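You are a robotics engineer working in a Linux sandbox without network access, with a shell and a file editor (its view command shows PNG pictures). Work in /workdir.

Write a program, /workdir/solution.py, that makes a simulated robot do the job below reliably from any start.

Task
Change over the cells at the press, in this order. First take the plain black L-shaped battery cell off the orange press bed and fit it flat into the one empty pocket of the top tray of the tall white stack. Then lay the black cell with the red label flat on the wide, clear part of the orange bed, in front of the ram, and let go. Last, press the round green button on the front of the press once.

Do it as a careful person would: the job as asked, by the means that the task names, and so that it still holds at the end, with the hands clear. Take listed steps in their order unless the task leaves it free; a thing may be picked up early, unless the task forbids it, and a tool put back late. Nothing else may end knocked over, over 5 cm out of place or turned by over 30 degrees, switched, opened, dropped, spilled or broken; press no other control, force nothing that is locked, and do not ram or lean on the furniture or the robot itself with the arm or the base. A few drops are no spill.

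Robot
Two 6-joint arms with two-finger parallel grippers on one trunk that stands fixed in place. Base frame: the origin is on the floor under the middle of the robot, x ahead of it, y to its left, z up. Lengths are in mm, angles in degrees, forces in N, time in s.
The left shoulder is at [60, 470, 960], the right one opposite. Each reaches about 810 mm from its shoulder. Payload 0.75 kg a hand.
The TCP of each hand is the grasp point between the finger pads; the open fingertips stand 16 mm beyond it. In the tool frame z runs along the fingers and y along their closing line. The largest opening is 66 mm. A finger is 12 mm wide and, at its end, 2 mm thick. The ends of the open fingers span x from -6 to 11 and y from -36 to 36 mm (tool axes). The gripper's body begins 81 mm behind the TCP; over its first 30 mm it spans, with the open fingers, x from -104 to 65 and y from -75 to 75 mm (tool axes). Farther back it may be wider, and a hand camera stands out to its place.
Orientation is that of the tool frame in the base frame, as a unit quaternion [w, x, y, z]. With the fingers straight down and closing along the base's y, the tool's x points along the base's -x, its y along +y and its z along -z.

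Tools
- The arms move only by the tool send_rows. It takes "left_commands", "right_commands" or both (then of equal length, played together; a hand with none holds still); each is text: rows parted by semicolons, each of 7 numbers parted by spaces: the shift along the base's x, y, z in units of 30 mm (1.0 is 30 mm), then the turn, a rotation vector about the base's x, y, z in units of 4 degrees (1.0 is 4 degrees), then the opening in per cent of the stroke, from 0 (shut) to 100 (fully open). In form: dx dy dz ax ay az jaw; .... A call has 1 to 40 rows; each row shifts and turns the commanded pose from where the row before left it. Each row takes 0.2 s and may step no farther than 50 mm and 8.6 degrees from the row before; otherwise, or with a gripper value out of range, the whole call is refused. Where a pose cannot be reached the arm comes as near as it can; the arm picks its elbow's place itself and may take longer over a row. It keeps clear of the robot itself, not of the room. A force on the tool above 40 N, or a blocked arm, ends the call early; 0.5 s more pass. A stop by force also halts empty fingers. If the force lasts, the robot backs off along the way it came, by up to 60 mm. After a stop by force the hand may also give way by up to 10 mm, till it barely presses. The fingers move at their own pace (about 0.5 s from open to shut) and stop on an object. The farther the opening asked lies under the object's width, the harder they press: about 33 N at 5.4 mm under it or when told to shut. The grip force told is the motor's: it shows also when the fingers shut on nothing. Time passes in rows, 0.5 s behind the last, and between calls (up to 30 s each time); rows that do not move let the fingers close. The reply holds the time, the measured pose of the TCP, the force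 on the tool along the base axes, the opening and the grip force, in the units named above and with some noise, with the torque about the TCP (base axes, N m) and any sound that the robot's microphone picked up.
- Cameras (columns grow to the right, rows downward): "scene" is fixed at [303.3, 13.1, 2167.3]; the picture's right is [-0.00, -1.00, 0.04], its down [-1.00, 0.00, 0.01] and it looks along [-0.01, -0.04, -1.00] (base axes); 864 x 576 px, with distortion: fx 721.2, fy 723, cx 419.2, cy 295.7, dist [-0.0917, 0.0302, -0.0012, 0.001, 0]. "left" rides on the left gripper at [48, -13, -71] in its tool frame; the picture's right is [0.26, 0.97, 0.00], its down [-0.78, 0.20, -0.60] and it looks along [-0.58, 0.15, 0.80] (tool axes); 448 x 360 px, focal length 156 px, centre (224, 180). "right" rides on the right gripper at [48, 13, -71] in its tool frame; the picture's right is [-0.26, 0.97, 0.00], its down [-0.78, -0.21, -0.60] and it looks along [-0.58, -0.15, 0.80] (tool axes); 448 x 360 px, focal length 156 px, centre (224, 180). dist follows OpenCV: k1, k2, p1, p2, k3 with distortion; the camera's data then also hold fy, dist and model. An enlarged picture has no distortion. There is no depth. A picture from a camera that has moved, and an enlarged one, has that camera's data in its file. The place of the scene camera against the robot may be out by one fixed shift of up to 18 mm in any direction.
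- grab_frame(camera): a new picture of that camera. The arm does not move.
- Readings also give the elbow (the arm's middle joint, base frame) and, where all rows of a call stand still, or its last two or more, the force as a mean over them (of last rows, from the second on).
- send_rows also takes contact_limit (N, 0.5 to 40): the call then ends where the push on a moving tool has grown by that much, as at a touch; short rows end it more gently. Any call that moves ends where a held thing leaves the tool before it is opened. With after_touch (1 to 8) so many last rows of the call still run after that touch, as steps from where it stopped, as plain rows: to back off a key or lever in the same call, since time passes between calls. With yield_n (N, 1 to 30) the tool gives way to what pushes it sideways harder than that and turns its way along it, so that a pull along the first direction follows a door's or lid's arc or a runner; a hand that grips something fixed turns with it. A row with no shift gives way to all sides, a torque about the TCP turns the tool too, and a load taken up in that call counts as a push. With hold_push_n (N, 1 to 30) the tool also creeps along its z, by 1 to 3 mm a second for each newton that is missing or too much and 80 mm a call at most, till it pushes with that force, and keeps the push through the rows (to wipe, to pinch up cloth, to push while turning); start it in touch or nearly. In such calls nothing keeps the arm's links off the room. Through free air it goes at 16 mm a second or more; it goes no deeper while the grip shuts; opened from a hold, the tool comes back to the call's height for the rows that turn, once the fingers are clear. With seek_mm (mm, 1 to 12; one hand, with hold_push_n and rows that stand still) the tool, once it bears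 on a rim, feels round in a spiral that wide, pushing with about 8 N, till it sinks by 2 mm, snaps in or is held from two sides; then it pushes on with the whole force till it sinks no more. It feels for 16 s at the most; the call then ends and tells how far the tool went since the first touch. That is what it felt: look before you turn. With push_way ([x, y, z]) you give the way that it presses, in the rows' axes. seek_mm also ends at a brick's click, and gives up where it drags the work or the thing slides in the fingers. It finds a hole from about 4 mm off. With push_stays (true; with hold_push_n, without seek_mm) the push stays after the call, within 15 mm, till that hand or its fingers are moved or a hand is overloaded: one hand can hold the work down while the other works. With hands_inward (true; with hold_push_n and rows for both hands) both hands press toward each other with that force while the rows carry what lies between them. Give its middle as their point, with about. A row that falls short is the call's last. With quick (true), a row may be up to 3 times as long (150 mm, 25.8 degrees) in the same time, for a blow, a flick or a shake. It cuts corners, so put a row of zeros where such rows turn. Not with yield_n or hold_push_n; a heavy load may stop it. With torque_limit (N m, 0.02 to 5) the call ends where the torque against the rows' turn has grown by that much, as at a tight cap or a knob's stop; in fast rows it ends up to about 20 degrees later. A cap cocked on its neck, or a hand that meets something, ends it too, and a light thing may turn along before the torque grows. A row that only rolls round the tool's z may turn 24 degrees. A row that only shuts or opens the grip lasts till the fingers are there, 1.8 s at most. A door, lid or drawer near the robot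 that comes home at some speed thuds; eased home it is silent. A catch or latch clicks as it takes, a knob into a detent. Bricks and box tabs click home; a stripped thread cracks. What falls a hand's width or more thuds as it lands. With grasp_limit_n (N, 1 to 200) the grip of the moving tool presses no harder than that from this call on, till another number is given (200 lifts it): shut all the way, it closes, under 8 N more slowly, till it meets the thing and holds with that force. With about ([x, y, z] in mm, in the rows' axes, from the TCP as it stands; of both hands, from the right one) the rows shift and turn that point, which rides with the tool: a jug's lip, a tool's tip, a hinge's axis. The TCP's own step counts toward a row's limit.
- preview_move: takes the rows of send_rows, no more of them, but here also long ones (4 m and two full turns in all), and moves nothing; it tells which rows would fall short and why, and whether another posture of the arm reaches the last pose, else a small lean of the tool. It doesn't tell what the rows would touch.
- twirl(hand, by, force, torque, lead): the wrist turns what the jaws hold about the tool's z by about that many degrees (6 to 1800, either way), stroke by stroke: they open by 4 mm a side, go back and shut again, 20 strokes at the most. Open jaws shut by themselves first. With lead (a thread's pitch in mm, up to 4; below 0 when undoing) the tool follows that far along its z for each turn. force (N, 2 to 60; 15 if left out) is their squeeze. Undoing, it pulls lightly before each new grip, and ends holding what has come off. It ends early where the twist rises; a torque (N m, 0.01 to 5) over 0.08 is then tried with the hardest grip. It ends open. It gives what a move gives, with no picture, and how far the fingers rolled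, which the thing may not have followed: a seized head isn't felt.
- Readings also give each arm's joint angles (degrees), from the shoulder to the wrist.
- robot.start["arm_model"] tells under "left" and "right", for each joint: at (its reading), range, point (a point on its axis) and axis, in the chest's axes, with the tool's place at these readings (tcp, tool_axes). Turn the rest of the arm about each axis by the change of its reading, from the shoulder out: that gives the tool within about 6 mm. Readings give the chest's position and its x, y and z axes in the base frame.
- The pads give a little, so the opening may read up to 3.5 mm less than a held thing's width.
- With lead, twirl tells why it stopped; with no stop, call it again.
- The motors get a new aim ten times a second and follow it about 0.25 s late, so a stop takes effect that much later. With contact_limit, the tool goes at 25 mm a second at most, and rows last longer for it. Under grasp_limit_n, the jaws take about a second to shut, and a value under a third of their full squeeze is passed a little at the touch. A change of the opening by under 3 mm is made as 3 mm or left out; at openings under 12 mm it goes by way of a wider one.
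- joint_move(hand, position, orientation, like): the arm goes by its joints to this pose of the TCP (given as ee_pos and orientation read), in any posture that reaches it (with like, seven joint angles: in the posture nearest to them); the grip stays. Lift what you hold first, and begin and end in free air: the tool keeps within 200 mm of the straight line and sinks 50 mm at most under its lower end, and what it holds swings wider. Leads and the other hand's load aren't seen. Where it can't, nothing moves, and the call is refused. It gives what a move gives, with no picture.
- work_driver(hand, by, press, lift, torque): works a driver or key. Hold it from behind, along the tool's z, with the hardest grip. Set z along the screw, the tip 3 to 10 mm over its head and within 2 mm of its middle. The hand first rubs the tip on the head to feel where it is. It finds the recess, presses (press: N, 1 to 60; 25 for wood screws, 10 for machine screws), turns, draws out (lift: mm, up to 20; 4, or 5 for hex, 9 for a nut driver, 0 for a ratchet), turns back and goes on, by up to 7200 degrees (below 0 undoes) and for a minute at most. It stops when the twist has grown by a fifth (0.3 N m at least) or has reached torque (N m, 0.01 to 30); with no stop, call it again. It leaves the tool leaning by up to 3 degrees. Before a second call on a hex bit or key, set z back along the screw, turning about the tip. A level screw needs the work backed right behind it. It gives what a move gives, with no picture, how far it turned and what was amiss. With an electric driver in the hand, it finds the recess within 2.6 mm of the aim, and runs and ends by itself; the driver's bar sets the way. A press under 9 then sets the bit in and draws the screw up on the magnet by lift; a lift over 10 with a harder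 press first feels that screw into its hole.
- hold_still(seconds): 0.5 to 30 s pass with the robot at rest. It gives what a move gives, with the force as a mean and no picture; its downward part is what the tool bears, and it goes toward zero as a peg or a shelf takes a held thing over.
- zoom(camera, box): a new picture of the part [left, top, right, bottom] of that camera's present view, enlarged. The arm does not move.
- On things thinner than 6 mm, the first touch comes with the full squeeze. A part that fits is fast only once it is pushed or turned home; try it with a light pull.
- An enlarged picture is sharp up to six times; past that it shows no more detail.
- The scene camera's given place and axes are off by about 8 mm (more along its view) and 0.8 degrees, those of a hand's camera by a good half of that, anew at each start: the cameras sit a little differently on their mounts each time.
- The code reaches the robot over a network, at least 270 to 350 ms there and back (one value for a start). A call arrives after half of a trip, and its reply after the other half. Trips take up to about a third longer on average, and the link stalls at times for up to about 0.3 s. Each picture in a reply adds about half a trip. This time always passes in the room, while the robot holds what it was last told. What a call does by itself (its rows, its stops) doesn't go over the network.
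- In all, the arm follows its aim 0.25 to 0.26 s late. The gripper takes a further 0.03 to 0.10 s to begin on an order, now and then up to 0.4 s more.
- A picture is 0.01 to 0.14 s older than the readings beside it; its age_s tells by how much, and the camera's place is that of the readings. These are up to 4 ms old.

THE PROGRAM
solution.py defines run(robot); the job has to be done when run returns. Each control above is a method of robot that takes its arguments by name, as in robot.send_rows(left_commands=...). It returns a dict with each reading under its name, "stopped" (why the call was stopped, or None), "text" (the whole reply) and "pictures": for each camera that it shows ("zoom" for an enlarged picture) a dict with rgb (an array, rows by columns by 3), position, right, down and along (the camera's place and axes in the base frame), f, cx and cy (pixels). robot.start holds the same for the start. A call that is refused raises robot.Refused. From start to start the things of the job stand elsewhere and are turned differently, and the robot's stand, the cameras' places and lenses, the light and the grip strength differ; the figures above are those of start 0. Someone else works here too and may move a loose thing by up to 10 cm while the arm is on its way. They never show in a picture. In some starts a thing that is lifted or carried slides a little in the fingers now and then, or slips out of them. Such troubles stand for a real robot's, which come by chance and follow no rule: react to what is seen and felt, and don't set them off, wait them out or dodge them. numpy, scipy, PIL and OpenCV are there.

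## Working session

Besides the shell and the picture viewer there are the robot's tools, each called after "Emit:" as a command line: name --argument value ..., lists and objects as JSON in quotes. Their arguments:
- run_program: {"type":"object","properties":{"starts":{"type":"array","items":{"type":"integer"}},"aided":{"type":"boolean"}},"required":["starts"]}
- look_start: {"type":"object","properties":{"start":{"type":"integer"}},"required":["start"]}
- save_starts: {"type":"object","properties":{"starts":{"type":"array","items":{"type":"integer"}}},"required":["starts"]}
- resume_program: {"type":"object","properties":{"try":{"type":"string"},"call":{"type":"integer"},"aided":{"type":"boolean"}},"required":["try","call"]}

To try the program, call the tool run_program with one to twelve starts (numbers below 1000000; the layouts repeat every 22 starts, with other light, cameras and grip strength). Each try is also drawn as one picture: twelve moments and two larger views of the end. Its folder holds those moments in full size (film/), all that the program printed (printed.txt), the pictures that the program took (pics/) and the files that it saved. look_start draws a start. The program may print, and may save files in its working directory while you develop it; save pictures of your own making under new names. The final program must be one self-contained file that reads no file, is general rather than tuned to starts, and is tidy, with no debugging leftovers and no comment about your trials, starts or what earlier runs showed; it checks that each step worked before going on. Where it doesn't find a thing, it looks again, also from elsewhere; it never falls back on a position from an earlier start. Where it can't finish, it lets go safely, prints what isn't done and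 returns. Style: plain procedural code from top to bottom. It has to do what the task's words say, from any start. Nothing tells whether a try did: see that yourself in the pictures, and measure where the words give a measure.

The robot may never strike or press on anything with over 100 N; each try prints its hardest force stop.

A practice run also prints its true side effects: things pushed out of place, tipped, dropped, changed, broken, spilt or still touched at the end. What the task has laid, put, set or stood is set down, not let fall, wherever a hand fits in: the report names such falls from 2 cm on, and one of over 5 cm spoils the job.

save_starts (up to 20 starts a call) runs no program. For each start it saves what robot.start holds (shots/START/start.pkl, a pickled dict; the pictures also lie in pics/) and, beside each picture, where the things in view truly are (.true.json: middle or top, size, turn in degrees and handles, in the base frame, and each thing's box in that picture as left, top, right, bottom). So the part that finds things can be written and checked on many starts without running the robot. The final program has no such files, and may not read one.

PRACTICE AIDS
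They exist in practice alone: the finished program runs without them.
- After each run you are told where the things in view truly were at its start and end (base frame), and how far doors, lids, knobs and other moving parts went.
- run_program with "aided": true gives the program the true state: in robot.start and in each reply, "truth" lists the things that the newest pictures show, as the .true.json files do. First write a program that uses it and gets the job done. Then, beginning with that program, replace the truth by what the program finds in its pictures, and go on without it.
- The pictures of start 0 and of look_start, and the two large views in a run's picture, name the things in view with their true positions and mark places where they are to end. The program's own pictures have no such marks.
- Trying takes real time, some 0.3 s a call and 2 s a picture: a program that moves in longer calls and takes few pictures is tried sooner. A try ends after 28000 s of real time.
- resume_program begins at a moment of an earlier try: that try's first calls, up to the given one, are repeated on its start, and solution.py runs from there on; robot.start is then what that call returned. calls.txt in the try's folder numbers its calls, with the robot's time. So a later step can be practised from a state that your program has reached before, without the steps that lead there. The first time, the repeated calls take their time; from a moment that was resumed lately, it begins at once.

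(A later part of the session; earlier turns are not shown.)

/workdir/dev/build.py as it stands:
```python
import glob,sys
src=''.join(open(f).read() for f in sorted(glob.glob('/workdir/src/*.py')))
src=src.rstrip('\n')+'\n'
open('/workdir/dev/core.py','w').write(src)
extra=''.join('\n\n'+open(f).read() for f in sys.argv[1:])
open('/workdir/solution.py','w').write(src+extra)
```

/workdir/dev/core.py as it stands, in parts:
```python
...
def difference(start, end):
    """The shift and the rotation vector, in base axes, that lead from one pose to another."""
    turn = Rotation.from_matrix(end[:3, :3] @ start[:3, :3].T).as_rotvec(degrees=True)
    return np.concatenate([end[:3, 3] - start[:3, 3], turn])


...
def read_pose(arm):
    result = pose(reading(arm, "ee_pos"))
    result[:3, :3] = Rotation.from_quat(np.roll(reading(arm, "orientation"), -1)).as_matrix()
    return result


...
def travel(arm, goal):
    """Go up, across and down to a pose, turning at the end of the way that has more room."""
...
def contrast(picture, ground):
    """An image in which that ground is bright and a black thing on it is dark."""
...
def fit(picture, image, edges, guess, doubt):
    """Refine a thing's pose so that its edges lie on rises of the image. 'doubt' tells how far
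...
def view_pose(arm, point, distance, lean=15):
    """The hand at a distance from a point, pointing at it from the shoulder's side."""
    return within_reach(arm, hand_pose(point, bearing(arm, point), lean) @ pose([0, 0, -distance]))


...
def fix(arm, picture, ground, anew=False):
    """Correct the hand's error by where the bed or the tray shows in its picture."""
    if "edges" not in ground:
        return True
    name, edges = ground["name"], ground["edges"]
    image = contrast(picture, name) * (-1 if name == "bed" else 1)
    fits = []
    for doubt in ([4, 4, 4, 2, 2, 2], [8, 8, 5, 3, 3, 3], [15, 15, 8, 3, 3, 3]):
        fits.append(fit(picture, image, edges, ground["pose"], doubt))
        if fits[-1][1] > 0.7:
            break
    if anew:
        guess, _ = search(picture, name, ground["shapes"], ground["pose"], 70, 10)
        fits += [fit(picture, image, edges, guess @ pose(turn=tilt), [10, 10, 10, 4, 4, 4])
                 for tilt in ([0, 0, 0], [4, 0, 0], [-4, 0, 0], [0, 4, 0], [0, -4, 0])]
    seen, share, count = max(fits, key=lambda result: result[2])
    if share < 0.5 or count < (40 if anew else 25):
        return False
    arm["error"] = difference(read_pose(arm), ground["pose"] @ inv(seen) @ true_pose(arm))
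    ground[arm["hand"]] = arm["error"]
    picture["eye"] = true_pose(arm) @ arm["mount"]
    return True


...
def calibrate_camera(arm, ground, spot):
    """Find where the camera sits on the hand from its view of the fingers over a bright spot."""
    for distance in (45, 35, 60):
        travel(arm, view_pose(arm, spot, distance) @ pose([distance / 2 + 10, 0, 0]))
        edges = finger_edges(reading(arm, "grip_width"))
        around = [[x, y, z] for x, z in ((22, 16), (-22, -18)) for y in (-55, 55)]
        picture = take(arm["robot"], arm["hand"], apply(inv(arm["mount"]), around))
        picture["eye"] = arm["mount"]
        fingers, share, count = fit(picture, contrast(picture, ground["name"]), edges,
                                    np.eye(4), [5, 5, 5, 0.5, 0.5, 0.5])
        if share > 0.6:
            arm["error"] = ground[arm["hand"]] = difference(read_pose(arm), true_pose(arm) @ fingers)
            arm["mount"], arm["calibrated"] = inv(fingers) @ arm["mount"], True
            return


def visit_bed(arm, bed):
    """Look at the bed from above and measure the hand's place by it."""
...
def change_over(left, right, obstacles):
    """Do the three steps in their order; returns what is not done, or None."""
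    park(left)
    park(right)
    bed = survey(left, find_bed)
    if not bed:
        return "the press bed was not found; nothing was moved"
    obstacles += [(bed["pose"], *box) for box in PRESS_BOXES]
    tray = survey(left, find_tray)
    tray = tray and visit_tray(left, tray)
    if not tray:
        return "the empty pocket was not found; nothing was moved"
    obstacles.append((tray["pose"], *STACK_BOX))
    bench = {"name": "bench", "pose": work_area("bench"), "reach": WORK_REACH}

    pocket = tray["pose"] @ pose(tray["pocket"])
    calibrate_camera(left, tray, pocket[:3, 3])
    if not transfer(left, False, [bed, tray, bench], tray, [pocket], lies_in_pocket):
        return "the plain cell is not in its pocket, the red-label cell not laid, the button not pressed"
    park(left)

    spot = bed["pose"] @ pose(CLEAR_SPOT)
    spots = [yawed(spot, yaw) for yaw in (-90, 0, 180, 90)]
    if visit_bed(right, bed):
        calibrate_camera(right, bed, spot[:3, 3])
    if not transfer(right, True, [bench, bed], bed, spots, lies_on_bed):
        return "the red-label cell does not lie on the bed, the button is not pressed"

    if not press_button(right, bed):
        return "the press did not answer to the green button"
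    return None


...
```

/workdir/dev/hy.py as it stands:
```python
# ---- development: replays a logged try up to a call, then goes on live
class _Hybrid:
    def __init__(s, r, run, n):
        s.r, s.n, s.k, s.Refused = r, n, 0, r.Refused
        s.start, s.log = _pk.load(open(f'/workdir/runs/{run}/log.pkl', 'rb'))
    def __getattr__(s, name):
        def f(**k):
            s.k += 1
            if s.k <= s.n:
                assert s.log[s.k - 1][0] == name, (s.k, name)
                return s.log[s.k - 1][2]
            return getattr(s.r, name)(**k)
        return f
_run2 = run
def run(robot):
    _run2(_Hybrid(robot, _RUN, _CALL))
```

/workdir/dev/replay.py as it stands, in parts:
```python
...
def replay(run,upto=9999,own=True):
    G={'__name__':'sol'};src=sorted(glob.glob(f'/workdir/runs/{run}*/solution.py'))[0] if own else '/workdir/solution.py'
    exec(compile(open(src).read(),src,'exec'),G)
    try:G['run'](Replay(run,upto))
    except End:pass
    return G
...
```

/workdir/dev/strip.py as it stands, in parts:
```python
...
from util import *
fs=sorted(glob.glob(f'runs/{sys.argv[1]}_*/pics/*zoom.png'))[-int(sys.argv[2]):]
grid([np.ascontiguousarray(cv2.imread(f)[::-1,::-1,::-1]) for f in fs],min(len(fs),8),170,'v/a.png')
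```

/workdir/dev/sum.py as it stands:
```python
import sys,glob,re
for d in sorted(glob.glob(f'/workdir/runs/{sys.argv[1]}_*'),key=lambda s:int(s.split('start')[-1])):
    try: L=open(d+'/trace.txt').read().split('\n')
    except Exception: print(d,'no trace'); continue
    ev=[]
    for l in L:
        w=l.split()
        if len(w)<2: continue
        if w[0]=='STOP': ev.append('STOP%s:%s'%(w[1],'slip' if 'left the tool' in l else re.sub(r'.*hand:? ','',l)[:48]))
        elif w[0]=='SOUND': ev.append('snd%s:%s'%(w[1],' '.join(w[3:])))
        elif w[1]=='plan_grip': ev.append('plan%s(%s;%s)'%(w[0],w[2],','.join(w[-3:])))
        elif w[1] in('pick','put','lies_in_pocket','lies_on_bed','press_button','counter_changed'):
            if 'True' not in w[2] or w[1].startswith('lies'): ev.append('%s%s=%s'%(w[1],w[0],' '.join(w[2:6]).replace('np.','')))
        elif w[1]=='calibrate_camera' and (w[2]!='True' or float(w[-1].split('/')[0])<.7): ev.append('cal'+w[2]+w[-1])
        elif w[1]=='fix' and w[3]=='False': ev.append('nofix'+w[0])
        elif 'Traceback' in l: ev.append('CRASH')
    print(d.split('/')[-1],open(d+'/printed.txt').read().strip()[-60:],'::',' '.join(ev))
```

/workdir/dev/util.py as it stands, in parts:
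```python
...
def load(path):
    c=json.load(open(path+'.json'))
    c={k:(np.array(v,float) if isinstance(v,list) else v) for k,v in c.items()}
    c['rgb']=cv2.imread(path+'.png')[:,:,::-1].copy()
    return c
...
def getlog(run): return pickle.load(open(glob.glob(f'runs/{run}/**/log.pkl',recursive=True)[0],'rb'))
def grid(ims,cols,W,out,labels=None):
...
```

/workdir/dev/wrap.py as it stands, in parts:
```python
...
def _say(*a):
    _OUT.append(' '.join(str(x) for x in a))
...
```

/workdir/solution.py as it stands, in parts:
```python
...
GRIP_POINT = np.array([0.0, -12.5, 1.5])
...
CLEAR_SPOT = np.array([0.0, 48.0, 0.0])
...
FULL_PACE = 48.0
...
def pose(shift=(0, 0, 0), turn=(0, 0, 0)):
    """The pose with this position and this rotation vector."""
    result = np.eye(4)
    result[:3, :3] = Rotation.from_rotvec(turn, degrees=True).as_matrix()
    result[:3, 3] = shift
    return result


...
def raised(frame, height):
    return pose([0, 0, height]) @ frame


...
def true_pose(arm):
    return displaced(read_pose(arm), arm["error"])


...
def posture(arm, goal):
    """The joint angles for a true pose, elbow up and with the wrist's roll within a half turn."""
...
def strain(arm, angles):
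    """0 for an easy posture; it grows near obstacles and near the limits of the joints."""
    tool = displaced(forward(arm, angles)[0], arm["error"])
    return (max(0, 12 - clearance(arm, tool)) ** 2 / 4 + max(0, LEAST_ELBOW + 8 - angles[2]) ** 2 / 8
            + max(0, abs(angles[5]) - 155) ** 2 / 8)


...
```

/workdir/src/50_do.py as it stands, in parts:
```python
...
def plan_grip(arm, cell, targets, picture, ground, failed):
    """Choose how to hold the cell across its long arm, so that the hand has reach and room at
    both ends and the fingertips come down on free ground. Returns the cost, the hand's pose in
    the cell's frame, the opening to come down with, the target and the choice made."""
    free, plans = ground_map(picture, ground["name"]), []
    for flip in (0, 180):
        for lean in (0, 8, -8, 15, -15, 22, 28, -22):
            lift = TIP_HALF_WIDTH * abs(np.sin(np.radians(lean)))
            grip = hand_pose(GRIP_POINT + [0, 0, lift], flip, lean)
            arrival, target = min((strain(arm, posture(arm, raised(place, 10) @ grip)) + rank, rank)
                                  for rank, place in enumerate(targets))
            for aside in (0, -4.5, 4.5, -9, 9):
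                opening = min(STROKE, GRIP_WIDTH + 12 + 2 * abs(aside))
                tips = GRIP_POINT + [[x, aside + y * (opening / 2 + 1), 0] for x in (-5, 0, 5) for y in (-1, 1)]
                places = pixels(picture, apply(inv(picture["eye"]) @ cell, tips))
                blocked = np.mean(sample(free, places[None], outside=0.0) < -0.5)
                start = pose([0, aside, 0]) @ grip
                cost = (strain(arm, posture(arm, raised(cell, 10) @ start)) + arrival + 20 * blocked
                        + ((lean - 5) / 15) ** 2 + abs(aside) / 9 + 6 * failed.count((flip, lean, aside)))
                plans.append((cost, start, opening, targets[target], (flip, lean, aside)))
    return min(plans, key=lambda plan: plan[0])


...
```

View /workdir/v/a.png

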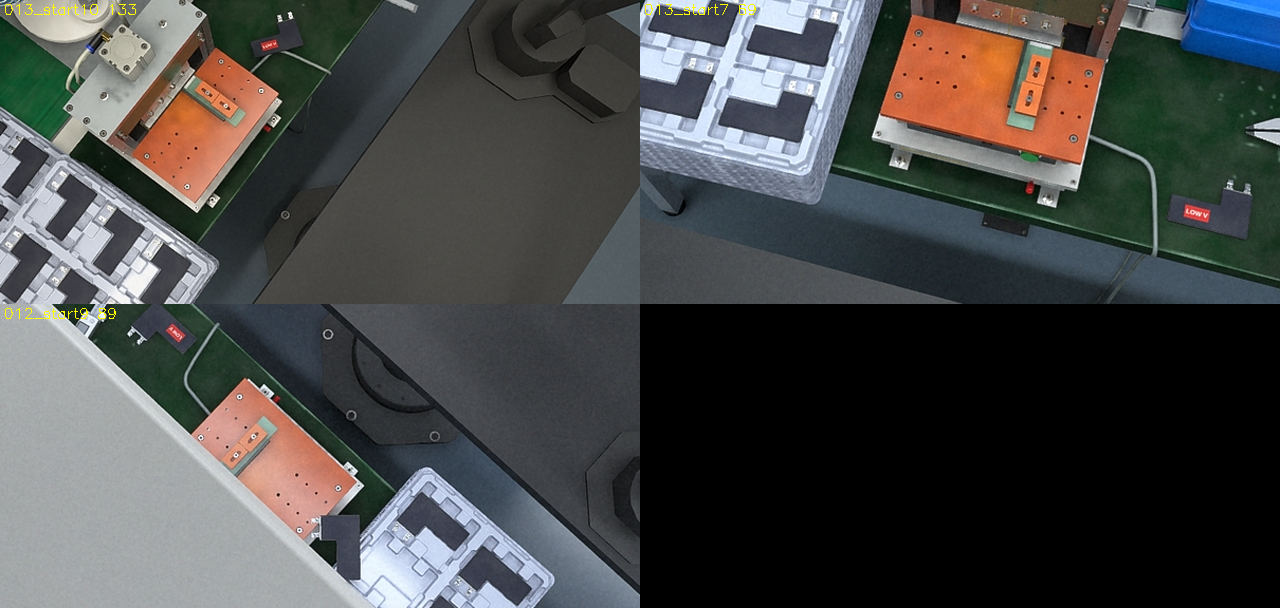

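```bash
cd /workdir; cat > dev/x7.py <<'E'
_DROP = [None]; _ARMED = [False]
_old_put, _old_transfer, _old_send = put, transfer, send
def send(arm, steps, pace=FULL_PACE):
    if _ARMED[0] and len(steps) > 6:
        _ARMED[0] = False
        y = true_pose(arm)[1, 3] + np.cumsum([c[1] for c in steps])
        k = int(np.argmax(y > _DROP[0])); _DROP[0] = None
        rows = [" ".join(f"{n:.4f}" for n in [*c[:3] / 30, *c[3:] / 4, 0 if i < k else 70]) for i, c in enumerate(steps)]
        arm["reply"] = arm["robot"].send_rows(**{arm["hand"] + "_commands": ";".join(rows[:40])})
        arm["opening"] = 46.2
        return arm["reply"]["stopped"] or (_old_send(arm, steps[40:]) if steps[40:] else None)
    return _old_send(arm, steps, pace)
def put(arm, held, target, ground):
    _ARMED[0] = _DROP[0] is not None
    return _old_put(arm, held, target, ground)
def transfer(arm, labelled, grounds, goal, targets, lies_right):
    if arm['hand'] != _HAND: return _old_transfer(arm, labelled, grounds, goal, targets, lies_right)
    bed = [g for g in grounds if g['name'] == 'bed'][0]; bench = [g for g in grounds if g['name'] == 'bench'][0]
    bench['slack'] = 3.0
    rng = np.random.default_rng(_SEED)
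    for y in _YS:
        _DROP[0] = bed['pose'][1, 3] + y; n = len(_LOG)
        _say('%3d DROPTEST' % n, y)
        ok = _old_transfer(arm, labelled, grounds, goal, targets, lies_right)
        print(y, ok, n, len(_LOG), end='; ')
        if not ok or y == _YS[-1]: break
        if labelled: back = bench, [bed['pose'] @ pose([-35, -338, -115], [0, 0, -90])]
        else: back = bed, [bed['pose'] @ pose(CLEAR_SPOT, [0, 0, rng.uniform(-170, 20)])]
        if not _old_transfer(arm, labelled, grounds, *back, lambda c, t: True): print('back failed'); break
    return False
E
cat > dev/mk7.sh <<'E'
cd /workdir; python3 dev/build.py dev/wrap.py; echo "_RUN,_CALL='$1',$2; _HAND,_YS,_SEED='$3',[$4],${5:-0}" >> solution.py; cat dev/x7.py dev/hy.py >> solution.py
E
sh dev/mk7.sh 028_start30 9 left 190,160,140,120,100,130; head -22 runs/028_start30/trace.txt | cut -c1-100
```

```text
 1 move@6 l [ 330. 540. 1060. -0. -0. -0.] miss [-1.8 0.3 2.5 -1.1 0.3 0.1] w 66.0 e102 F [ 7. 1. -0
 2 move@11 r [ 330. -540. 1060. -0. -0. -0.] miss [-1.6 -0.5 2.2 1.1 0.2 0.2] w 66.0 e102 F [11. -2.
 3 find_bed [426. 0. 875. -0. 0. 0.]
 4 match_tray [426. 312. 860. -88. 0. 0.] [62. 0.] 0.87
 5 move@18 l [ 410. 318.9 1059.2 -23.4 -4.6 2. ] miss [ 1.8 -0.1 -1.4 0.2 0.1 0. ] w 66.0 e85 F [16.
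 6 match_tray [431.8 318.2 860. -86. 0. 0. ] [62. 0.] 0.74
 6 fix tray True [-4.7 -0.2 0.1 -1.4 0.4 -2.6] 0.97/383
 6 match_tray [426. 312. 860. -88. 0. 0.] [62. 0.] 0.77
 7 move@23 l [391.2 272.1 895.1 -30.9 -12.7 7.6] miss [-4.4 0.2 0.6 0.2 0.2 -0.5] w 66.0 e117 F [ 2.
 8 calibrate_camera True [ 50.2 -13. -68.8] 0.99/71
 9 move@30 l [ 330. 540. 1060. -0. -0. -0.] miss [ 3.8 0. 1.6 -0.2 -0.1 0.2] w 66.0 e102 F [-10. -1.
 10 measure_cell [435.3 44. 861.9 144.1 1.6 4.5] 1.00/100
 10 match_cell bed [435.3 44. 861.9 144.1 1.6 4.5] 0.85
 10 measure_cell [ 537.4 152.2 855.5 -179.5 -2.8 10.4] 0.74/74
 10 match_cell tray [ 537.4 152.2 855.5 -179.5 -2.8 10.4] 0.51
 10 measure_cell [ 389.8 -285.8 756.2 -89.7 -0.6 -2.5] 1.00/100
 10 measure_cell None 0.53/53
 10 measure_cell None 0.56/56
 10 measure_cell None 0.59/59
 10 match_cell bench None 0.0
 11 move@40 l [416.5 65.3 968.2 -48.6 -9.8 11.1] miss [ -1.8 -0.6 -11. 0.7 0.1 -0.1] w 66.0 e68 F [ 
 12 fix bed True [ 2.7 0.8 2.3 -0.3 2.3 -2.8] 0.93/205
```

Emit:
resume_program --try "028_start30" --call 9

```text
start 30: the program ran to its end; ended at 98 s after 22 calls; force stops 0; side effects: cell work was dropped, not set down; picture: runs/029_start30/film.png
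truly, at the start (base frame, mm): battery cell middle [435.0, 43.0, 877.0], turned 144.0 degrees; top tray middle right pocket top [429.0, 251.0, 860.0], turned -89.0 degrees; red-flagged battery cell middle [390.0, -290.0, 762.0], turned -90.0 degrees; orange press bed top [425.0, 48.0, 875.0], turned -90.0 degrees; green press button middle [368.0, -60.0, 836.0], slid to -0.0 (shut 0.0, open 3.0); cell tabs middle [388.0, 31.0, 878.0], turned to 18.0 degrees (shut 0.0, open 20.0); cell tabs middle [368.0, 219.0, 863.0], turned to 12.7 degrees (shut 0.0, open 20.0); battery cell middle [330.0, 249.0, 862.0], turned -89.0 degrees; press ram middle [529.0, 0.0, 931.0], slid to 0.0 (shut 0.0, open 10.0); press power switch middle [348.0, -70.0, 789.0], turned to 22.0 degrees (shut -22.0, open 22.0); cell tray middle [426.0, 313.0, 861.0], turned -89.0 degrees; battery cell middle [528.0, 253.0, 862.0], turned -89.0 degrees; cell tray middle [426.0, 313.0, 852.0], turned -89.0 degrees; cell tabs middle [364.0, 343.0, 863.0], turned to 17.4 degrees (shut 0.0, open 20.0); cell tray middle [426.0, 313.0, 842.0], turned -89.0 degrees; cell tray middle [426.0, 313.0, 833.0], turned -89.0 degrees
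truly, at the end (base frame, mm): battery cell middle [404.0, 164.0, 782.0], turned -179.0 degrees; top tray middle right pocket top [429.0, 251.0, 860.0], turned -89.0 degrees; red-flagged battery cell middle [390.0, -290.0, 762.0], turned -90.0 degrees; orange press bed top [425.0, 48.0, 875.0], turned -90.0 degrees; green press button middle [368.0, -60.0, 836.0], slid to -0.0 (shut 0.0, open 3.0); battery cell middle [327.0, 373.0, 862.0], turned -89.0 degrees; battery cell middle [426.0, 375.0, 862.0], turned -88.0 degrees; cell tabs middle [364.0, 343.0, 863.0], turned to 17.1 degrees (shut 0.0, open 20.0); cell tabs middle [463.0, 345.0, 863.0], turned to 17.1 degrees (shut 0.0, open 20.0); cell tray middle [426.0, 313.0, 861.0], turned -89.0 degrees; battery cell middle [525.0, 377.0, 862.0], turned -89.0 degrees; cell tray middle [426.0, 313.0, 852.0], turned -89.0 degrees; cell tray middle [426.0, 313.0, 842.0], turned -89.0 degrees; cell tray middle [426.0, 313.0, 833.0], turned -89.0 degrees; cell tray middle [426.0, 313.0, 823.0], turned -89.0 degrees; digital caliper middle [393.0, -390.0, 763.0], turned -167.0 degrees
truly, parts that move: green press button slides from 0 (shut) to 3 (open) mm: -0 at the start, -0 to -0 on the way, -0 at the end; cell tabs turns from 0 (shut) to 20 (open) degrees: 18 at the start, 18 to 18 on the way, 18 at the end; cell tabs turns from 0 (shut) to 20 (open) degrees: 12.7 at the start, 12.5 to 12.7 on the way, 12.5 at the end; press ram slides from 0 (shut) to 10 (open) mm: 0 at the start, 0 to 0 on the way, 0 at the end; press power switch turns from -22 (shut) to 22 (open) degrees: 22 at the start, 22 to 22 on the way, 22 at the end; cell tabs turns from 0 (shut) to 20 (open) degrees: 17.4 at the start, 17.1 to 17.4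 on the way, 17.1 at the end; cell tabs turns from 0 (shut) to 20 (open) degrees: 17.4 at the start, 17.1 to 17.4 on the way, 17.1 at the end; cell tabs turns from 0 (shut) to 20 (open) degrees: 16.5 at the start, 16.2 to 16.5 on the way, 16.2 at the end
190 False 8 30; Not done: the plain cell is not in its pocket, the red-label cell not laid, the button not pressed.
```

```bash
cd /workdir; grep -n "calibrate_camera" runs/028_start36/trace.txt | cut -c1-60; python3 - <<'E'
s=open('dev/x7.py').read()
s=s.replace('''    for y in _YS:
''','''    for y in _YS:
''').replace('''        _ARMED[0] = False
''','''        _ARMED[0] = False
        if _HAND == 'left': steps = [c / n for c in steps for n in [int(norm(c[:3]) / 12) + 1] for _ in range(n)]
''').replace("rng.uniform(-170, 20)","rng.uniform(-110, -70)")
open('dev/x7.py','w').write(s)
E
sh dev/mk7.sh 028_start36 10 left 160,215,250,150,100
```

```text
10: 8 calibrate_camera True [ 53.3 -13.3 -79.9] 0.96/69
66: 43 calibrate_camera True [ 50.8 16.6 -71.9] 0.81/58
```

Emit:
resume_program --try "028_start36" --call 10

```text
start 36: the program ran to its end; ended at 853 s after 382 calls; force stops 3, the hardest at 40 N; side effects: none; picture: runs/030_start36/film.png
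truly, at the start (base frame, mm): battery cell middle [432.0, 38.0, 877.0], turned -110.0 degrees; top tray middle right pocket top [429.0, 251.0, 860.0], turned -89.0 degrees; red-flagged battery cell middle [390.0, -290.0, 762.0], turned -90.0 degrees; orange press bed top [425.0, 48.0, 875.0], turned -90.0 degrees; green press button middle [368.0, -60.0, 836.0], slid to -0.0 (shut 0.0, open 3.0); cell tabs middle [368.0, 219.0, 863.0], turned to 12.7 degrees (shut 0.0, open 20.0); battery cell middle [330.0, 249.0, 862.0], turned -89.0 degrees; cell tabs middle [456.0, -4.0, 878.0], turned to 18.0 degrees (shut 0.0, open 20.0); press ram middle [529.0, 0.0, 931.0], slid to 0.0 (shut 0.0, open 10.0); press power switch middle [348.0, -70.0, 789.0], turned to 22.0 degrees (shut -22.0, open 22.0); cell tray middle [426.0, 313.0, 861.0], turned -89.0 degrees; cell tabs middle [364.0, 343.0, 863.0], turned to 17.4 degrees (shut 0.0, open 20.0); cell tray middle [426.0, 313.0, 852.0], turned -89.0 degrees; battery cell middle [528.0, 253.0, 862.0], turned -89.0 degrees; cell tray middle [426.0, 313.0, 842.0], turned -89.0 degrees; cell tray middle [426.0, 313.0, 833.0], turned -89.0 degrees
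truly, at the end (base frame, mm): battery cell middle [463.0, 122.0, 876.0], turned -152.0 degrees; top tray middle right pocket top [461.0, 225.0, 860.0], turned -86.0 degrees; red-flagged battery cell middle [390.0, -290.0, 762.0], turned -90.0 degrees; orange press bed top [425.0, 48.0, 875.0], turned -90.0 degrees; green press button middle [368.0, -60.0, 836.0], slid to -0.0 (shut 0.0, open 3.0); battery cell middle [355.0, 343.0, 862.0], turned -85.0 degrees; battery cell middle [454.0, 349.0, 862.0], turned -86.0 degrees; cell tabs middle [394.0, 316.0, 863.0], turned to 15.9 degrees (shut 0.0, open 20.0); cell tabs middle [493.0, 321.0, 863.0], turned to 15.9 degrees (shut 0.0, open 20.0); digital caliper middle [393.0, -390.0, 763.0], turned -167.0 degrees; battery cell middle [552.0, 357.0, 862.0], turned -86.0 degrees; cell tray middle [455.0, 287.0, 861.0], turned -86.0 degrees; cell tray middle [454.0, 288.0, 852.0], turned -86.0 degrees; caliper thumb wheel middle [439.0, -384.0, 766.0], turned to 38.2 degrees (shut 0.0, open 360.0); cell tray middle [452.0, 289.0, 842.0], turned -86.0 degrees; cell tray middle [451.0, 291.0, 833.0], turned -86.0 degrees
truly, parts that move: green press button slides from 0 (shut) to 3 (open) mm: -0 at the start, -0 to -0 on the way, -0 at the end; cell tabs turns from 0 (shut) to 20 (open) degrees: 12.7 at the start, 12.7 to 12.7 on the way, 12.7 at the end; cell tabs turns from 0 (shut) to 20 (open) degrees: 18 at the start, 18 to 18 on the way, 18 at the end; press ram slides from 0 (shut) to 10 (open) mm: 0 at the start, 0 to 0 on the way, 0 at the end; press power switch turns from -22 (shut) to 22 (open) degrees: 22 at the start, 22 to 22 on the way, 22 at the end; cell tabs turns from 0 (shut) to 20 (open) degrees: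 17.4 at the start, 17.4 to 17.4 on the way, 17.4 at the end; cell tabs turns from 0 (shut) to 20 (open) degrees: 17.4 at the start, 17.4 to 17.4 on the way, 17.4 at the end; cell tabs turns from 0 (shut) to 20 (open) degrees: 16.5 at the start, 16.5 to 16.5 on the way, 16.5 at the end
160 True 8 50; 215 True 123 170; 250 True 237 284; back failed
Not done: the plain cell is not in its pocket, the red-label cell not laid, the button not pressed.
```

```bash
cd /workdir; python3 dev/sum.py 030 | cut -c1-1800; awk '/DROPTEST 160/{f=1} f&&$1>=24&&$1<=51' runs/030_start36/trace.txt | cut -c1-140 | grep -v "measure_cell None" | head -48
```

```text
030_start36 pocket, the red-label cell not laid, the button not pressed. :: plan13(13.9;0,-8,-9) put25=False plan29(20.0;0,8,0) lies_in_pocket50=True [-0.6 -1. -1.9 plan54(0.5;0,15,0) pick75=False plan76(0.6;0,8,0) pick97=False plan98(1.0;180,-8,0) plan129(0.5;0,8,-4.5) put143=False lies_in_pocket147=False [40.3 -9.8 6.5 plan147(0.0;0,8,0) lies_in_pocket170=True [-0.5 -0.7 -1.5 plan174(7.9;0,8,0) pick191=False plan192(8.4;0,8,-4.5) pick211=False plan212(8.4;0,8,4.5) plan243(0.5;180,8,-4.5) put257=False lies_in_pocket261=False [ 14.7 -14.1 plan261(0.0;0,8,0) lies_in_pocket284=True [-0.2 -0.1 -1.8 plan288(23.3;0,8,0) STOP298:slip pick301=False plan302(19.8;180,0,0) pick323=False plan324(21.9;0,8,-4.5) STOP331:the force on the tool passed its limit at 40 N t pick334=False plan335(23.6;0,8,4.5) STOP351:slip snd351:thud put354=False plan358(42.6;0,8,4.5) STOP368:the force on the tool passed its limit at 40 N t STOP370:the force on the tool passed its limit at 40 N t put373=False
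 24 move@72 l [386. 222.1 941. -88.1 0.1 -7.9] miss [ 2. -0.4 -0.4 0.4 0.1 0.2] w 46.1 e88 F [ 2. -1. -8.]
 25 set_opening@74 66.0 66.1 0.1
 25 put False
 26 move@82 l [ 330. 540. 1060. -0. -0. -0.] miss [ 0.4 -0.1 2.9 0.5 0.2 0.6] w 66.1 e97 F [13. 5. 6.]
 27 measure_cell [ 400.2 126.6 866.8 -107.8 2.4 8.2] 0.97/97
 27 match_cell bed [ 400.2 126.6 866.8 -107.8 2.4 8.2] 0.75
 27 measure_cell [ 400.9 129. 853.7 -107.9 1.2 6. ] 0.96/96
 27 match_cell tray [ 400.9 129. 853.7 -107.9 1.2 6. ] 0.52
 27 measure_cell [ 368.2 -313.8 754.9 -89.5 -0.7 -1.9] 1.00/100
 27 match_cell bench None 0.0
 28 move@92 l [380.2 146.8 973.1 -45.3 -10.4 10.5] miss [ 0.3 0.9 -5.9 0.7 0.1 0. ] w 66.1 e93 F [-1. -1. 6.]
 29 fix bed True [-22.2 -16.9 -1.4 -1.6 2.6 1.2] 0.78/127
 29 measure_cell [ 403. 129.9 870.7 -108.3 0.  5.2] 0.93/93
 29 match_cell bed [ 403. 129.9 870.7 -108.3 0.  5.2] 0.75
 29 plan_grip 20.0 48.0 [401.2 223. 860. -88. 0. 0. ] 0 8 0
 30 move@98 l [ 391.2 134. 907.5 -108.3 2.5 12.7] miss [-1.9 1.1 0.6 -0.5 1.8 -0.2] w 66.1 e86 F [ 1. -1. 6.]
 31 fix bed True [-21.6 -19. 1.2 -1.1 2.1 1.5] 0.83/161
 31 measure_cell [ 403.3 130. 871.3 -108.2 -0.  4.6] 0.91/91
 32 move@100 l [ 391.4 134.1 883.1 -108.2 2.4 12.1] miss [ 0.1 0.4 -1.2 -0. -0.1 -0.5] w 48.1 e89 F [ 3. -1. 6.]
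 33 fix bed True [-22.5 -18.3 -0.2 -1.4 2.2 2. ] 0.84/117
 33 measure_cell [ 402.3 130.1 869.7 -108.  0.1 5.2] 0.94/88
 34 move@103 lT [ 390.4 134.1 869.6 -108.  2.6 12.7] miss [-0.2 -0.4 0.7 -0. 0.1 0.4] w 48.1 e90 F [-1. -1. 5.]
 35 fix bed True [-22.9 -18.2 -0.1 -1.3 1.9 2. ] 0.84/119
 35 measure_cell [ 402. 129.9 869.8 -108.1 -0.  5.2] 0.90/82
 36 move@106 l [ 389.9 133.8 870.5 -107.6 2.3 12.6] miss [-0.5 0.4 -0.5 0. 0.2 0.2] w 48.1 e90 F [ 1. -1. 5.]
 37 set_opening@107 0 34.9 28.0
 38 move@110 l [ 389.4 134.4 904.8 -107.4 2.4 12.6] miss [ 1.8 -0.9 -1.9 0.2 0.3 0.3] w 34.9 e86 F [ 1. -2. -9.]
 38 pick True
 39 move@114 l [387.9 222.7 895.6 -87.3 -0.3 7.9] miss [-2.5 0.8 3.5 0.1 -0.5 -0.5] w 34.9 e102 F [1. 1. 7.]
 40 fix tray True [-27.2 -24.9 1.1 -1.4 2. 2.5] 0.92/184
 41 move@116 l [388.4 223.2 872.9 -87.5 -0.2 7. ] miss [ 0.5 -0.8 0.7 -0.2 -0.5 0.4] w 34.9 e102 F [-10. 7. 1.]
 42 fix tray True [-25.8 -24.7 1.6 -1.5 2.1 2.8] 0.87/136
 43 move@119 l [388.5 223.1 872.8 -87.5 -0.6 7.4] miss [-0. 0.9 -0.5 0.1 0.4 -0. ] w 34.9 e103 F [13. -8. -4.]
 44 fix tray True [-26. -24.8 1.4 -1.5 2.1 2.8] 0.89/142
 45 move@122 lT [388.6 223.1 859.3 -87.4 -0.2 7.4] miss [-0.6 -0.1 2.2 0. -0.5 -0.2] w 34.9 e104 F [ 0. 2. 10.]
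 46 fix tray True [-25.8 -24.3 1.7 -1.5 2.2 2.9] 0.90/117
 47 set_opening@124 40.0 40.7 1.9
 48 move@126 l [387.8 223. 897. -87.2 -0.6 7.3] miss [ 2.2 -0.5 0.7 0.2 -0.2 -0.2] w 40.0 e101 F [ 2. -1. -10.]
 49 set_opening@128 66.0 66.1 0.1
 49 put True
 50 fix tray True [-27.9 -24.4 1.3 -1.6 1.8 2.6] 0.92/172
 50 measure_cell [400.1 223.6 858.1 -88. 0.1 1.6] 0.93/93
 50 lies_in_pocket True [-0.6 -1. -1.9 0. -1.6 0.1]
 51 move@137 l [ 330. 540. 1060. -0. -0. -0.] miss [ 2.5 -0.3 1.9 0.8 0.6 0. ] w 66.1 e97 F [-12. -2. -6.]
```

```bash
cd /workdir; grep -n "calibrate_camera" runs/028_start45/trace.txt | cut -c1-60; sh dev/mk7.sh 028_start45 44 right -250,-60,-20,-200,-90,-170,-130; sed -n 42,46p runs/028_start45/calls.txt
```

```text
10: 8 calibrate_camera True [ 41.9 -12.3 -70.9] 0.92/66
66: 44 calibrate_camera True [ 49.1 14.6 -70.4] 0.78/56
42 106.2 s zoom
43 110.0 s send_rows
44 110.4 s zoom
45 119.5 s send_rows
46 120.0 s zoom
```

Emit:
resume_program --try "028_start45" --call 44

```text
start 45: the program ran to its end; ended at 704 s after 239 calls; force stops 0; side effects: cell spare tipped; cell spare was dropped, not set down; picture: runs/031_start45/film.png
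truly, at the start (base frame, mm): battery cell middle [433.0, 13.0, 877.0], turned 0.0 degrees; top tray middle right pocket top [429.0, 201.0, 860.0], turned -89.0 degrees; red-flagged battery cell middle [390.0, -340.0, 762.0], turned -90.0 degrees; orange press bed top [425.0, -2.0, 875.0], turned -90.0 degrees; cell tabs middle [427.0, -371.0, 762.0], turned to -0.0 degrees (shut 0.0, open 20.0); press ram middle [529.0, -50.0, 931.0], slid to 0.0 (shut 0.0, open 10.0); caliper thumb wheel middle [439.0, -434.0, 766.0], turned to 38.2 degrees (shut 0.0, open 360.0); caliper slider middle [484.0, -436.0, 769.0], slid to 4.0 (shut 0.0, open 190.0); digital caliper middle [393.0, -439.0, 763.0], turned -167.0 degrees; press power switch middle [348.0, -120.0, 789.0], turned to 22.0 degrees (shut -22.0, open 22.0); parts bin middle [718.0, -344.0, 854.0], turned -90.0 degrees; battery cell middle [425.0, 325.0, 862.0], turned -88.0 degrees; battery cell middle [327.0, 323.0, 862.0], turned -88.0 degrees; desk fan vanes middle [763.0, -105.0, 1075.0], turned to 0.0 degrees (shut 0.0, open 180.0); parts bin middle [718.0, -344.0, 792.0], turned -90.0 degrees; blue tester clamp middle [714.0, 689.0, 816.0], turned to 61.9 degrees (shut 0.0, open 62.0)
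truly, at the end (base frame, mm): battery cell middle [427.0, 200.0, 862.0], turned -89.0 degrees; top tray middle right pocket top [429.0, 201.0, 860.0], turned -89.0 degrees; red-flagged battery cell middle [393.0, -318.0, 765.0], turned 74.0 degrees; orange press bed top [425.0, -2.0, 875.0], turned -90.0 degrees; green press button middle [368.0, -110.0, 836.0], slid to -0.0 (shut 0.0, open 3.0); battery cell middle [327.0, 323.0, 862.0], turned -89.0 degrees; battery cell middle [426.0, 325.0, 862.0], turned -88.0 degrees; cell tabs middle [365.0, 293.0, 863.0], turned to 17.4 degrees (shut 0.0, open 20.0); cell tabs middle [464.0, 296.0, 863.0], turned to 17.4 degrees (shut 0.0, open 20.0); digital caliper middle [397.0, -441.0, 763.0], turned -168.0 degrees; battery cell middle [525.0, 327.0, 862.0], turned -89.0 degrees; cell tray middle [427.0, 263.0, 861.0], turned -89.0 degrees; caliper thumb wheel middle [443.0, -437.0, 766.0], turned to 38.6 degrees (shut 0.0, open 360.0); cell tray middle [427.0, 263.0, 852.0], turned -89.0 degrees; cell tray middle [426.0, 263.0, 842.0], turned -89.0 degrees; caliper slider middle [487.0, -439.0, 769.0], slid to 4.0 (shut 0.0, open 190.0)
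truly, parts that move: cell tabs turns from 0 (shut) to 20 (open) degrees: -0 at the start, -0 to -0 on the way, -0 at the end; press ram slides from 0 (shut) to 10 (open) mm: 0 at the start, 0 to 0 on the way, 0 at the end; caliper thumb wheel turns from 0 (shut) to 360 (open) degrees: 38.2 at the start, 38.2 to 38.6 on the way, 38.6 at the end; caliper slider slides from 0 (shut) to 190 (open) mm: 4 at the start, 4 to 4 on the way, 4 at the end; press power switch turns from -22 (shut) to 22 (open) degrees: 22 at the start, 22 to 22 on the way, 22 at the end; desk fan vanes turns from 0 (shut) to 180 (open) degrees: 0 at the start, 0 to 0 on the way, 0 at the end; blue tester clamp turns from 0 (shut) to 62 (open) degrees: 61.9 at the start, 61.9 to 61.9 on the way, 61.9 at the end; cell tabs turns from 0 (shut) to 20 (open) degrees: -0 at the start, -0 to -0 on the way, -0 at the end
-250 True 44 88; -60 True 115 157; -20 True 184 227; -200 False 254 282; Not done: the red-label cell does not lie on the bed, the button is not pressed.
```

```bash
cd /workdir; python3 dev/sum.py 031 | cut -c1-900; cat > dev/t27.py <<'E'
import sys; sys.path.insert(0,'dev')
from util import *
s,log=getlog(sys.argv[1])
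idx=[i for i,l in enumerate(log) if l[0]=='zoom' and i>=int(sys.argv[2])][:int(sys.argv[3])]
grid([log[i][2]['pictures']['zoom']['rgb'] for i in idx],3,430,'v/a.png',[i+1 for i in idx])
E
python3 dev/t27.py 031_start45 268 6
```

```text
031_start45 bel cell does not lie on the bed, the button is not pressed. :: plan13(1.4;0,22,0) lies_in_pocket38=True [ 1.6 -0.4 plan48(0.1;180,8,0) snd60:thud put62=False plan67(0.1;180,8,0) lies_on_bed88=True [ 1. -0.2 plan94(0.5;180,8,-4.5) plan119(0.1;180,8,0) put133=False lies_on_bed138=False [127.9 -12.9 4.6 plan138(0.3;180,8,0) lies_on_bed157=True [ 1.4 -0.5 plan163(0.5;180,8,-4.5) plan188(0.1;180,8,0) put202=False lies_on_bed210=False [88.3 -5.3 12.4 plan210(0.6;180,8,-4.5) lies_on_bed227=True [ 1.7 -1.5 plan233(0.5;180,8,-4.5) plan258(0.1;180,8,0) put272=False
```

View /workdir/v/a.png

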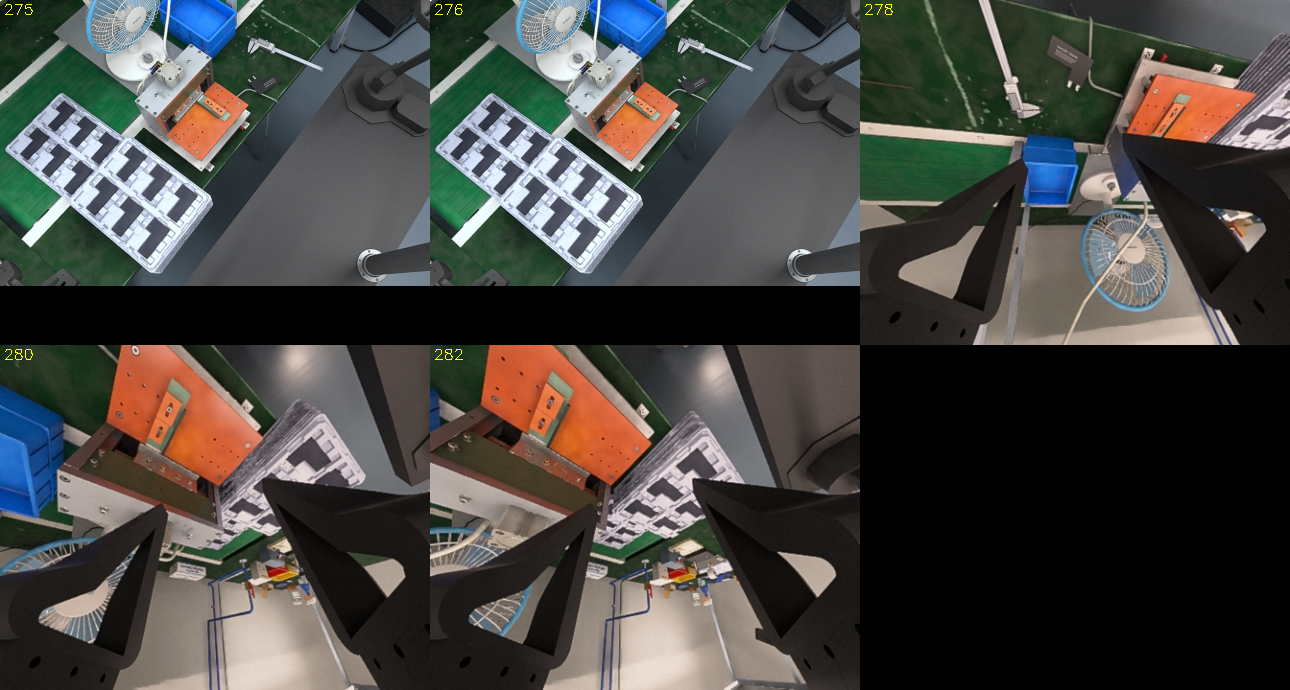

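```bash
cd /workdir; rm -rf src_028; cp -r src src_028; python3 - <<'E'
def sub(f,a,b):
    s=open(f).read(); assert s.count(a)==1,(f,a,s.count(a)); open(f,'w').write(s.replace(a,b))
sub('src/40_find.py','''    """Correct the hand's error by where the bed or the tray shows in its picture."""''',
'''    """Correct the hand's error by where the bed or the tray shows in its picture. It is sought
    widely if asked for anew, or if it is not where it was expected."""''')
sub('src/40_find.py','''            break
    if anew:
''','''            break
    anew = anew or max(share for _, share, _ in fits) < 0.5
    if anew:
''')
sub('src/40_find.py','''    for distance in (45, 35, 60):
        travel(arm, view_pose(arm, spot, distance) @ pose([distance / 2 + 10, 0, 0]))
''','''    fits = []
    for distance in (45, 35, 60):
        travel(arm, view_pose(arm, spot, distance) @ pose([distance / 2 + 10, 0, 0]))
''')
sub('src/40_find.py','''        fingers, share, count = fit(picture, contrast(picture, ground["name"]), edges,
                                    np.eye(4), [5, 5, 5, 0.5, 0.5, 0.5])
        if share > 0.6:
            arm["error"] = ground[arm["hand"]] = difference(read_pose(arm), true_pose(arm) @ fingers)
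            arm["mount"], arm["calibrated"] = inv(fingers) @ arm["mount"], True
            return
''','''        image = contrast(picture, ground["name"])
        fits.append(fit(picture, image, edges, np.eye(4), [5, 5, 5, 0.5, 0.5, 0.5]))
        if fits[-1][1] > 0.6:
            break
    fingers, share, _ = max(fits, key=lambda result: result[1])
    if share > 0.4:
        arm["error"] = ground[arm["hand"]] = difference(read_pose(arm), true_pose(arm) @ fingers)
        arm["mount"], arm["calibrated"] = inv(fingers) @ arm["mount"], True
''')
sub('src/70_run.py','''    if visit_bed(right, bed):
        calibrate_camera(right, bed, spot[:3, 3])
''','''    if not visit_bed(right, bed):
        return "the right hand did not see the bed; the red-label cell is not laid, the button not pressed"
    calibrate_camera(right, bed, spot[:3, 3])
''')
sub('src/70_run.py','''        return "the press bed was not found; nothing was moved"''','''        return "all three steps, as the press bed was not found"''')
sub('src/70_run.py','''        return "the empty pocket was not found; nothing was moved"''','''        return "all three steps, as the empty pocket was not found"''')
sub('src/70_run.py','''"the plain cell is not in its pocket, the red-label cell not laid, the button not pressed"''','''"all three steps, as the plain cell could not be brought into its pocket"''')
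sub('src/70_run.py','''"the right hand did not see the bed; the red-label cell is not laid, the button not pressed"''','''"the red-label cell and the button, as the right hand did not find the bed"''')
sub('src/70_run.py','''"the red-label cell does not lie on the bed, the button is not pressed"''','''"the red-label cell and the button, as the cell could not be laid on the bed"''')
sub('src/70_run.py','''"the press did not answer to the green button"''','''"the green button, as it was not found or the press did not answer to it"''')
E
cat dev/replay.py; python3 dev/build.py dev/wrap.py; awk 'length>105' dev/core.py; python3 -m pyflakes dev/core.py 2>&1 | head
```

```text
# replays a logged run through the present solution.py (as long as the calls agree in kind)
import sys,pickle,glob,os
sys.path.insert(0,'/workdir/dev')
from util import *
import numpy as np
class End(BaseException):pass
class Replay:
    replay=True
    class Refused(Exception):pass
    def __init__(s,run,upto=9999):
        s.start,s.log=pickle.load(open(sorted(glob.glob(f'/workdir/runs/{run.rstrip(chr(47))}*/log.pkl'))[0],'rb'));s.k=0;s.upto=upto
    def __getattr__(s,n):
        def f(**k):
            if s.k>=min(s.upto,len(s.log)) or s.log[s.k][0]!=n:raise End()
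            s.k+=1;return s.log[s.k-1][2]
        return f
def replay(run,upto=9999,own=True):
    G={'__name__':'sol'};src=sorted(glob.glob(f'/workdir/runs/{run}*/solution.py'))[0] if own else '/workdir/solution.py'
    exec(compile(open(src).read(),src,'exec'),G)
    try:G['run'](Replay(run,upto))
    except End:pass
    return G
def overlay(G,calls,s=2):
    ims=[]
    for c in calls:
        fs=[f for f in G['_FITS'] if f[0]==c]
        if not fs: ims.append(G['_LOG'][c-1][2]['pictures']['zoom']['rgb']);continue
        p=fs[0][1];im=cv2.resize(p['rgb'],None,fx=s,fy=s,interpolation=cv2.INTER_CUBIC)
        best={}
        for f in fs:
            k=len(f[2][0])
            if k not in best or f[4][2]>=best[k][4][2]:best[k]=f
        for _,q,e,guess,out in best.values():
            for fr,col in((guess,(255,255,0)),(out[0],(0,255,0))):
                f=np.linalg.inv(q['eye'])@fr;low,high,ways,o=e
                facing=np.sum((np.linalg.inv(f)[:3,3]-high)*o,axis=1)>0
                P=G['apply'](f,np.where(facing[:,None],low,high));pl=G['pixels'](q,P);u=(pl+.5)*s-.5
                cl=G['sample'](q['clear'],pl[None],outside=0.)[0]
                for a,z,v in zip(u,P[:,2],cl):
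                    if z>10 and abs(a).max()<5000 and v>.99:cv2.circle(im,(int(round(a[0]*16)),int(round(a[1]*16))),16 if col[0]==0 else 8,col,-1,cv2.LINE_AA,4)
        ims.append(im)
    return ims
if __name__=='__main__':
    run,cols,W=sys.argv[1],int(sys.argv[2]),int(sys.argv[3]);calls=[int(a) for a in sys.argv[4:]]
    G=replay(run,max(calls)+1)
    grid(overlay(G,calls),cols,W,'/workdir/v/a.png',calls)
                tips = GRIP_POINT + [[x, aside + y * (opening / 2 + 1), 0] for x in (-5, 0, 5) for y in (-1, 1)]
                        + ((lean - 5) / 15) ** 2 + abs(aside) / 9 + 6 * failed.count((flip, lean, aside)))
python3.13: No module named pyflakes
```

```bash
cd /workdir; python3 - <<'E'
def sub(f,a,b):
    s=open(f).read(); assert s.count(a)==1,(f,a,s.count(a)); open(f,'w').write(s.replace(a,b))
sub('src/50_do.py','''                tips = GRIP_POINT + [[x, aside + y * (opening / 2 + 1), 0] for x in (-5, 0, 5) for y in (-1, 1)]
''','''                tips = GRIP_POINT + [[x, aside + side * (opening / 2 + 1), 0]
                                     for x in (-5, 0, 5) for side in (-1, 1)]
''')
sub('src/50_do.py','''                start = pose([0, aside, 0]) @ grip
                cost = (strain(arm, posture(arm, raised(cell, 10) @ start)) + arrival + 20 * blocked
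                        + ((lean - 5) / 15) ** 2 + abs(aside) / 9 + 6 * failed.count((flip, lean, aside)))
                plans.append((cost, start, opening, targets[target], (flip, lean, aside)))
''','''                start, choice = pose([0, aside, 0]) @ grip, (flip, lean, aside)
                cost = (strain(arm, posture(arm, raised(cell, 10) @ start)) + arrival + 20 * blocked
                        + ((lean - 5) / 15) ** 2 + abs(aside) / 9 + 6 * failed.count(choice))
                plans.append((cost, start, opening, targets[target], choice))
''')
E
python3 dev/build.py dev/wrap.py
cat > dev/t28.py <<'E'
import sys; sys.path.insert(0,'dev')
from replay import *
for d in sorted(glob.glob(f'runs/{sys.argv[1]}_*')):
    run=d.split('/')[-1]; G=replay(run,own=False); s,log=pickle.load(open(d+'/log.pkl','rb'))
    same=[a[1]==b[1] for a,b in zip(G['_LOG'],log)]
    print(run,len(G['_LOG']),len(log),'all same' if all(same) else ('first diff',same.index(False)+1))
E
python3 dev/t28.py 028 | grep -v Done; python3 dev/build.py; python3 - <<'E'
import ast,re
s=open('/workdir/solution.py').read(); t=ast.parse(s)
names=[n.name for n in t.body if isinstance(n,ast.FunctionDef)]+[x.id for n in t.body if isinstance(n,ast.Assign) for x in n.targets]
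print('unused:',[n for n in names if len(re.findall(r'\b'+n+r'\b',s))<2], len(s.split('\n')), max(map(len,s.split('\n'))))
print(re.findall(r'open\(|pickle|truth|print\(',s))
E
```

```text
028_start30 83 83 all same
028_start31 88 88 all same
028_start32 85 85 all same
028_start33 100 100 all same
028_start34 128 128 all same
028_start35 82 82 all same
028_start36 89 89 all same
028_start44 114 114 all same
028_start45 83 83 all same
028_start51 97 97 all same
unused: ['run'] 996 105
['print(']
```

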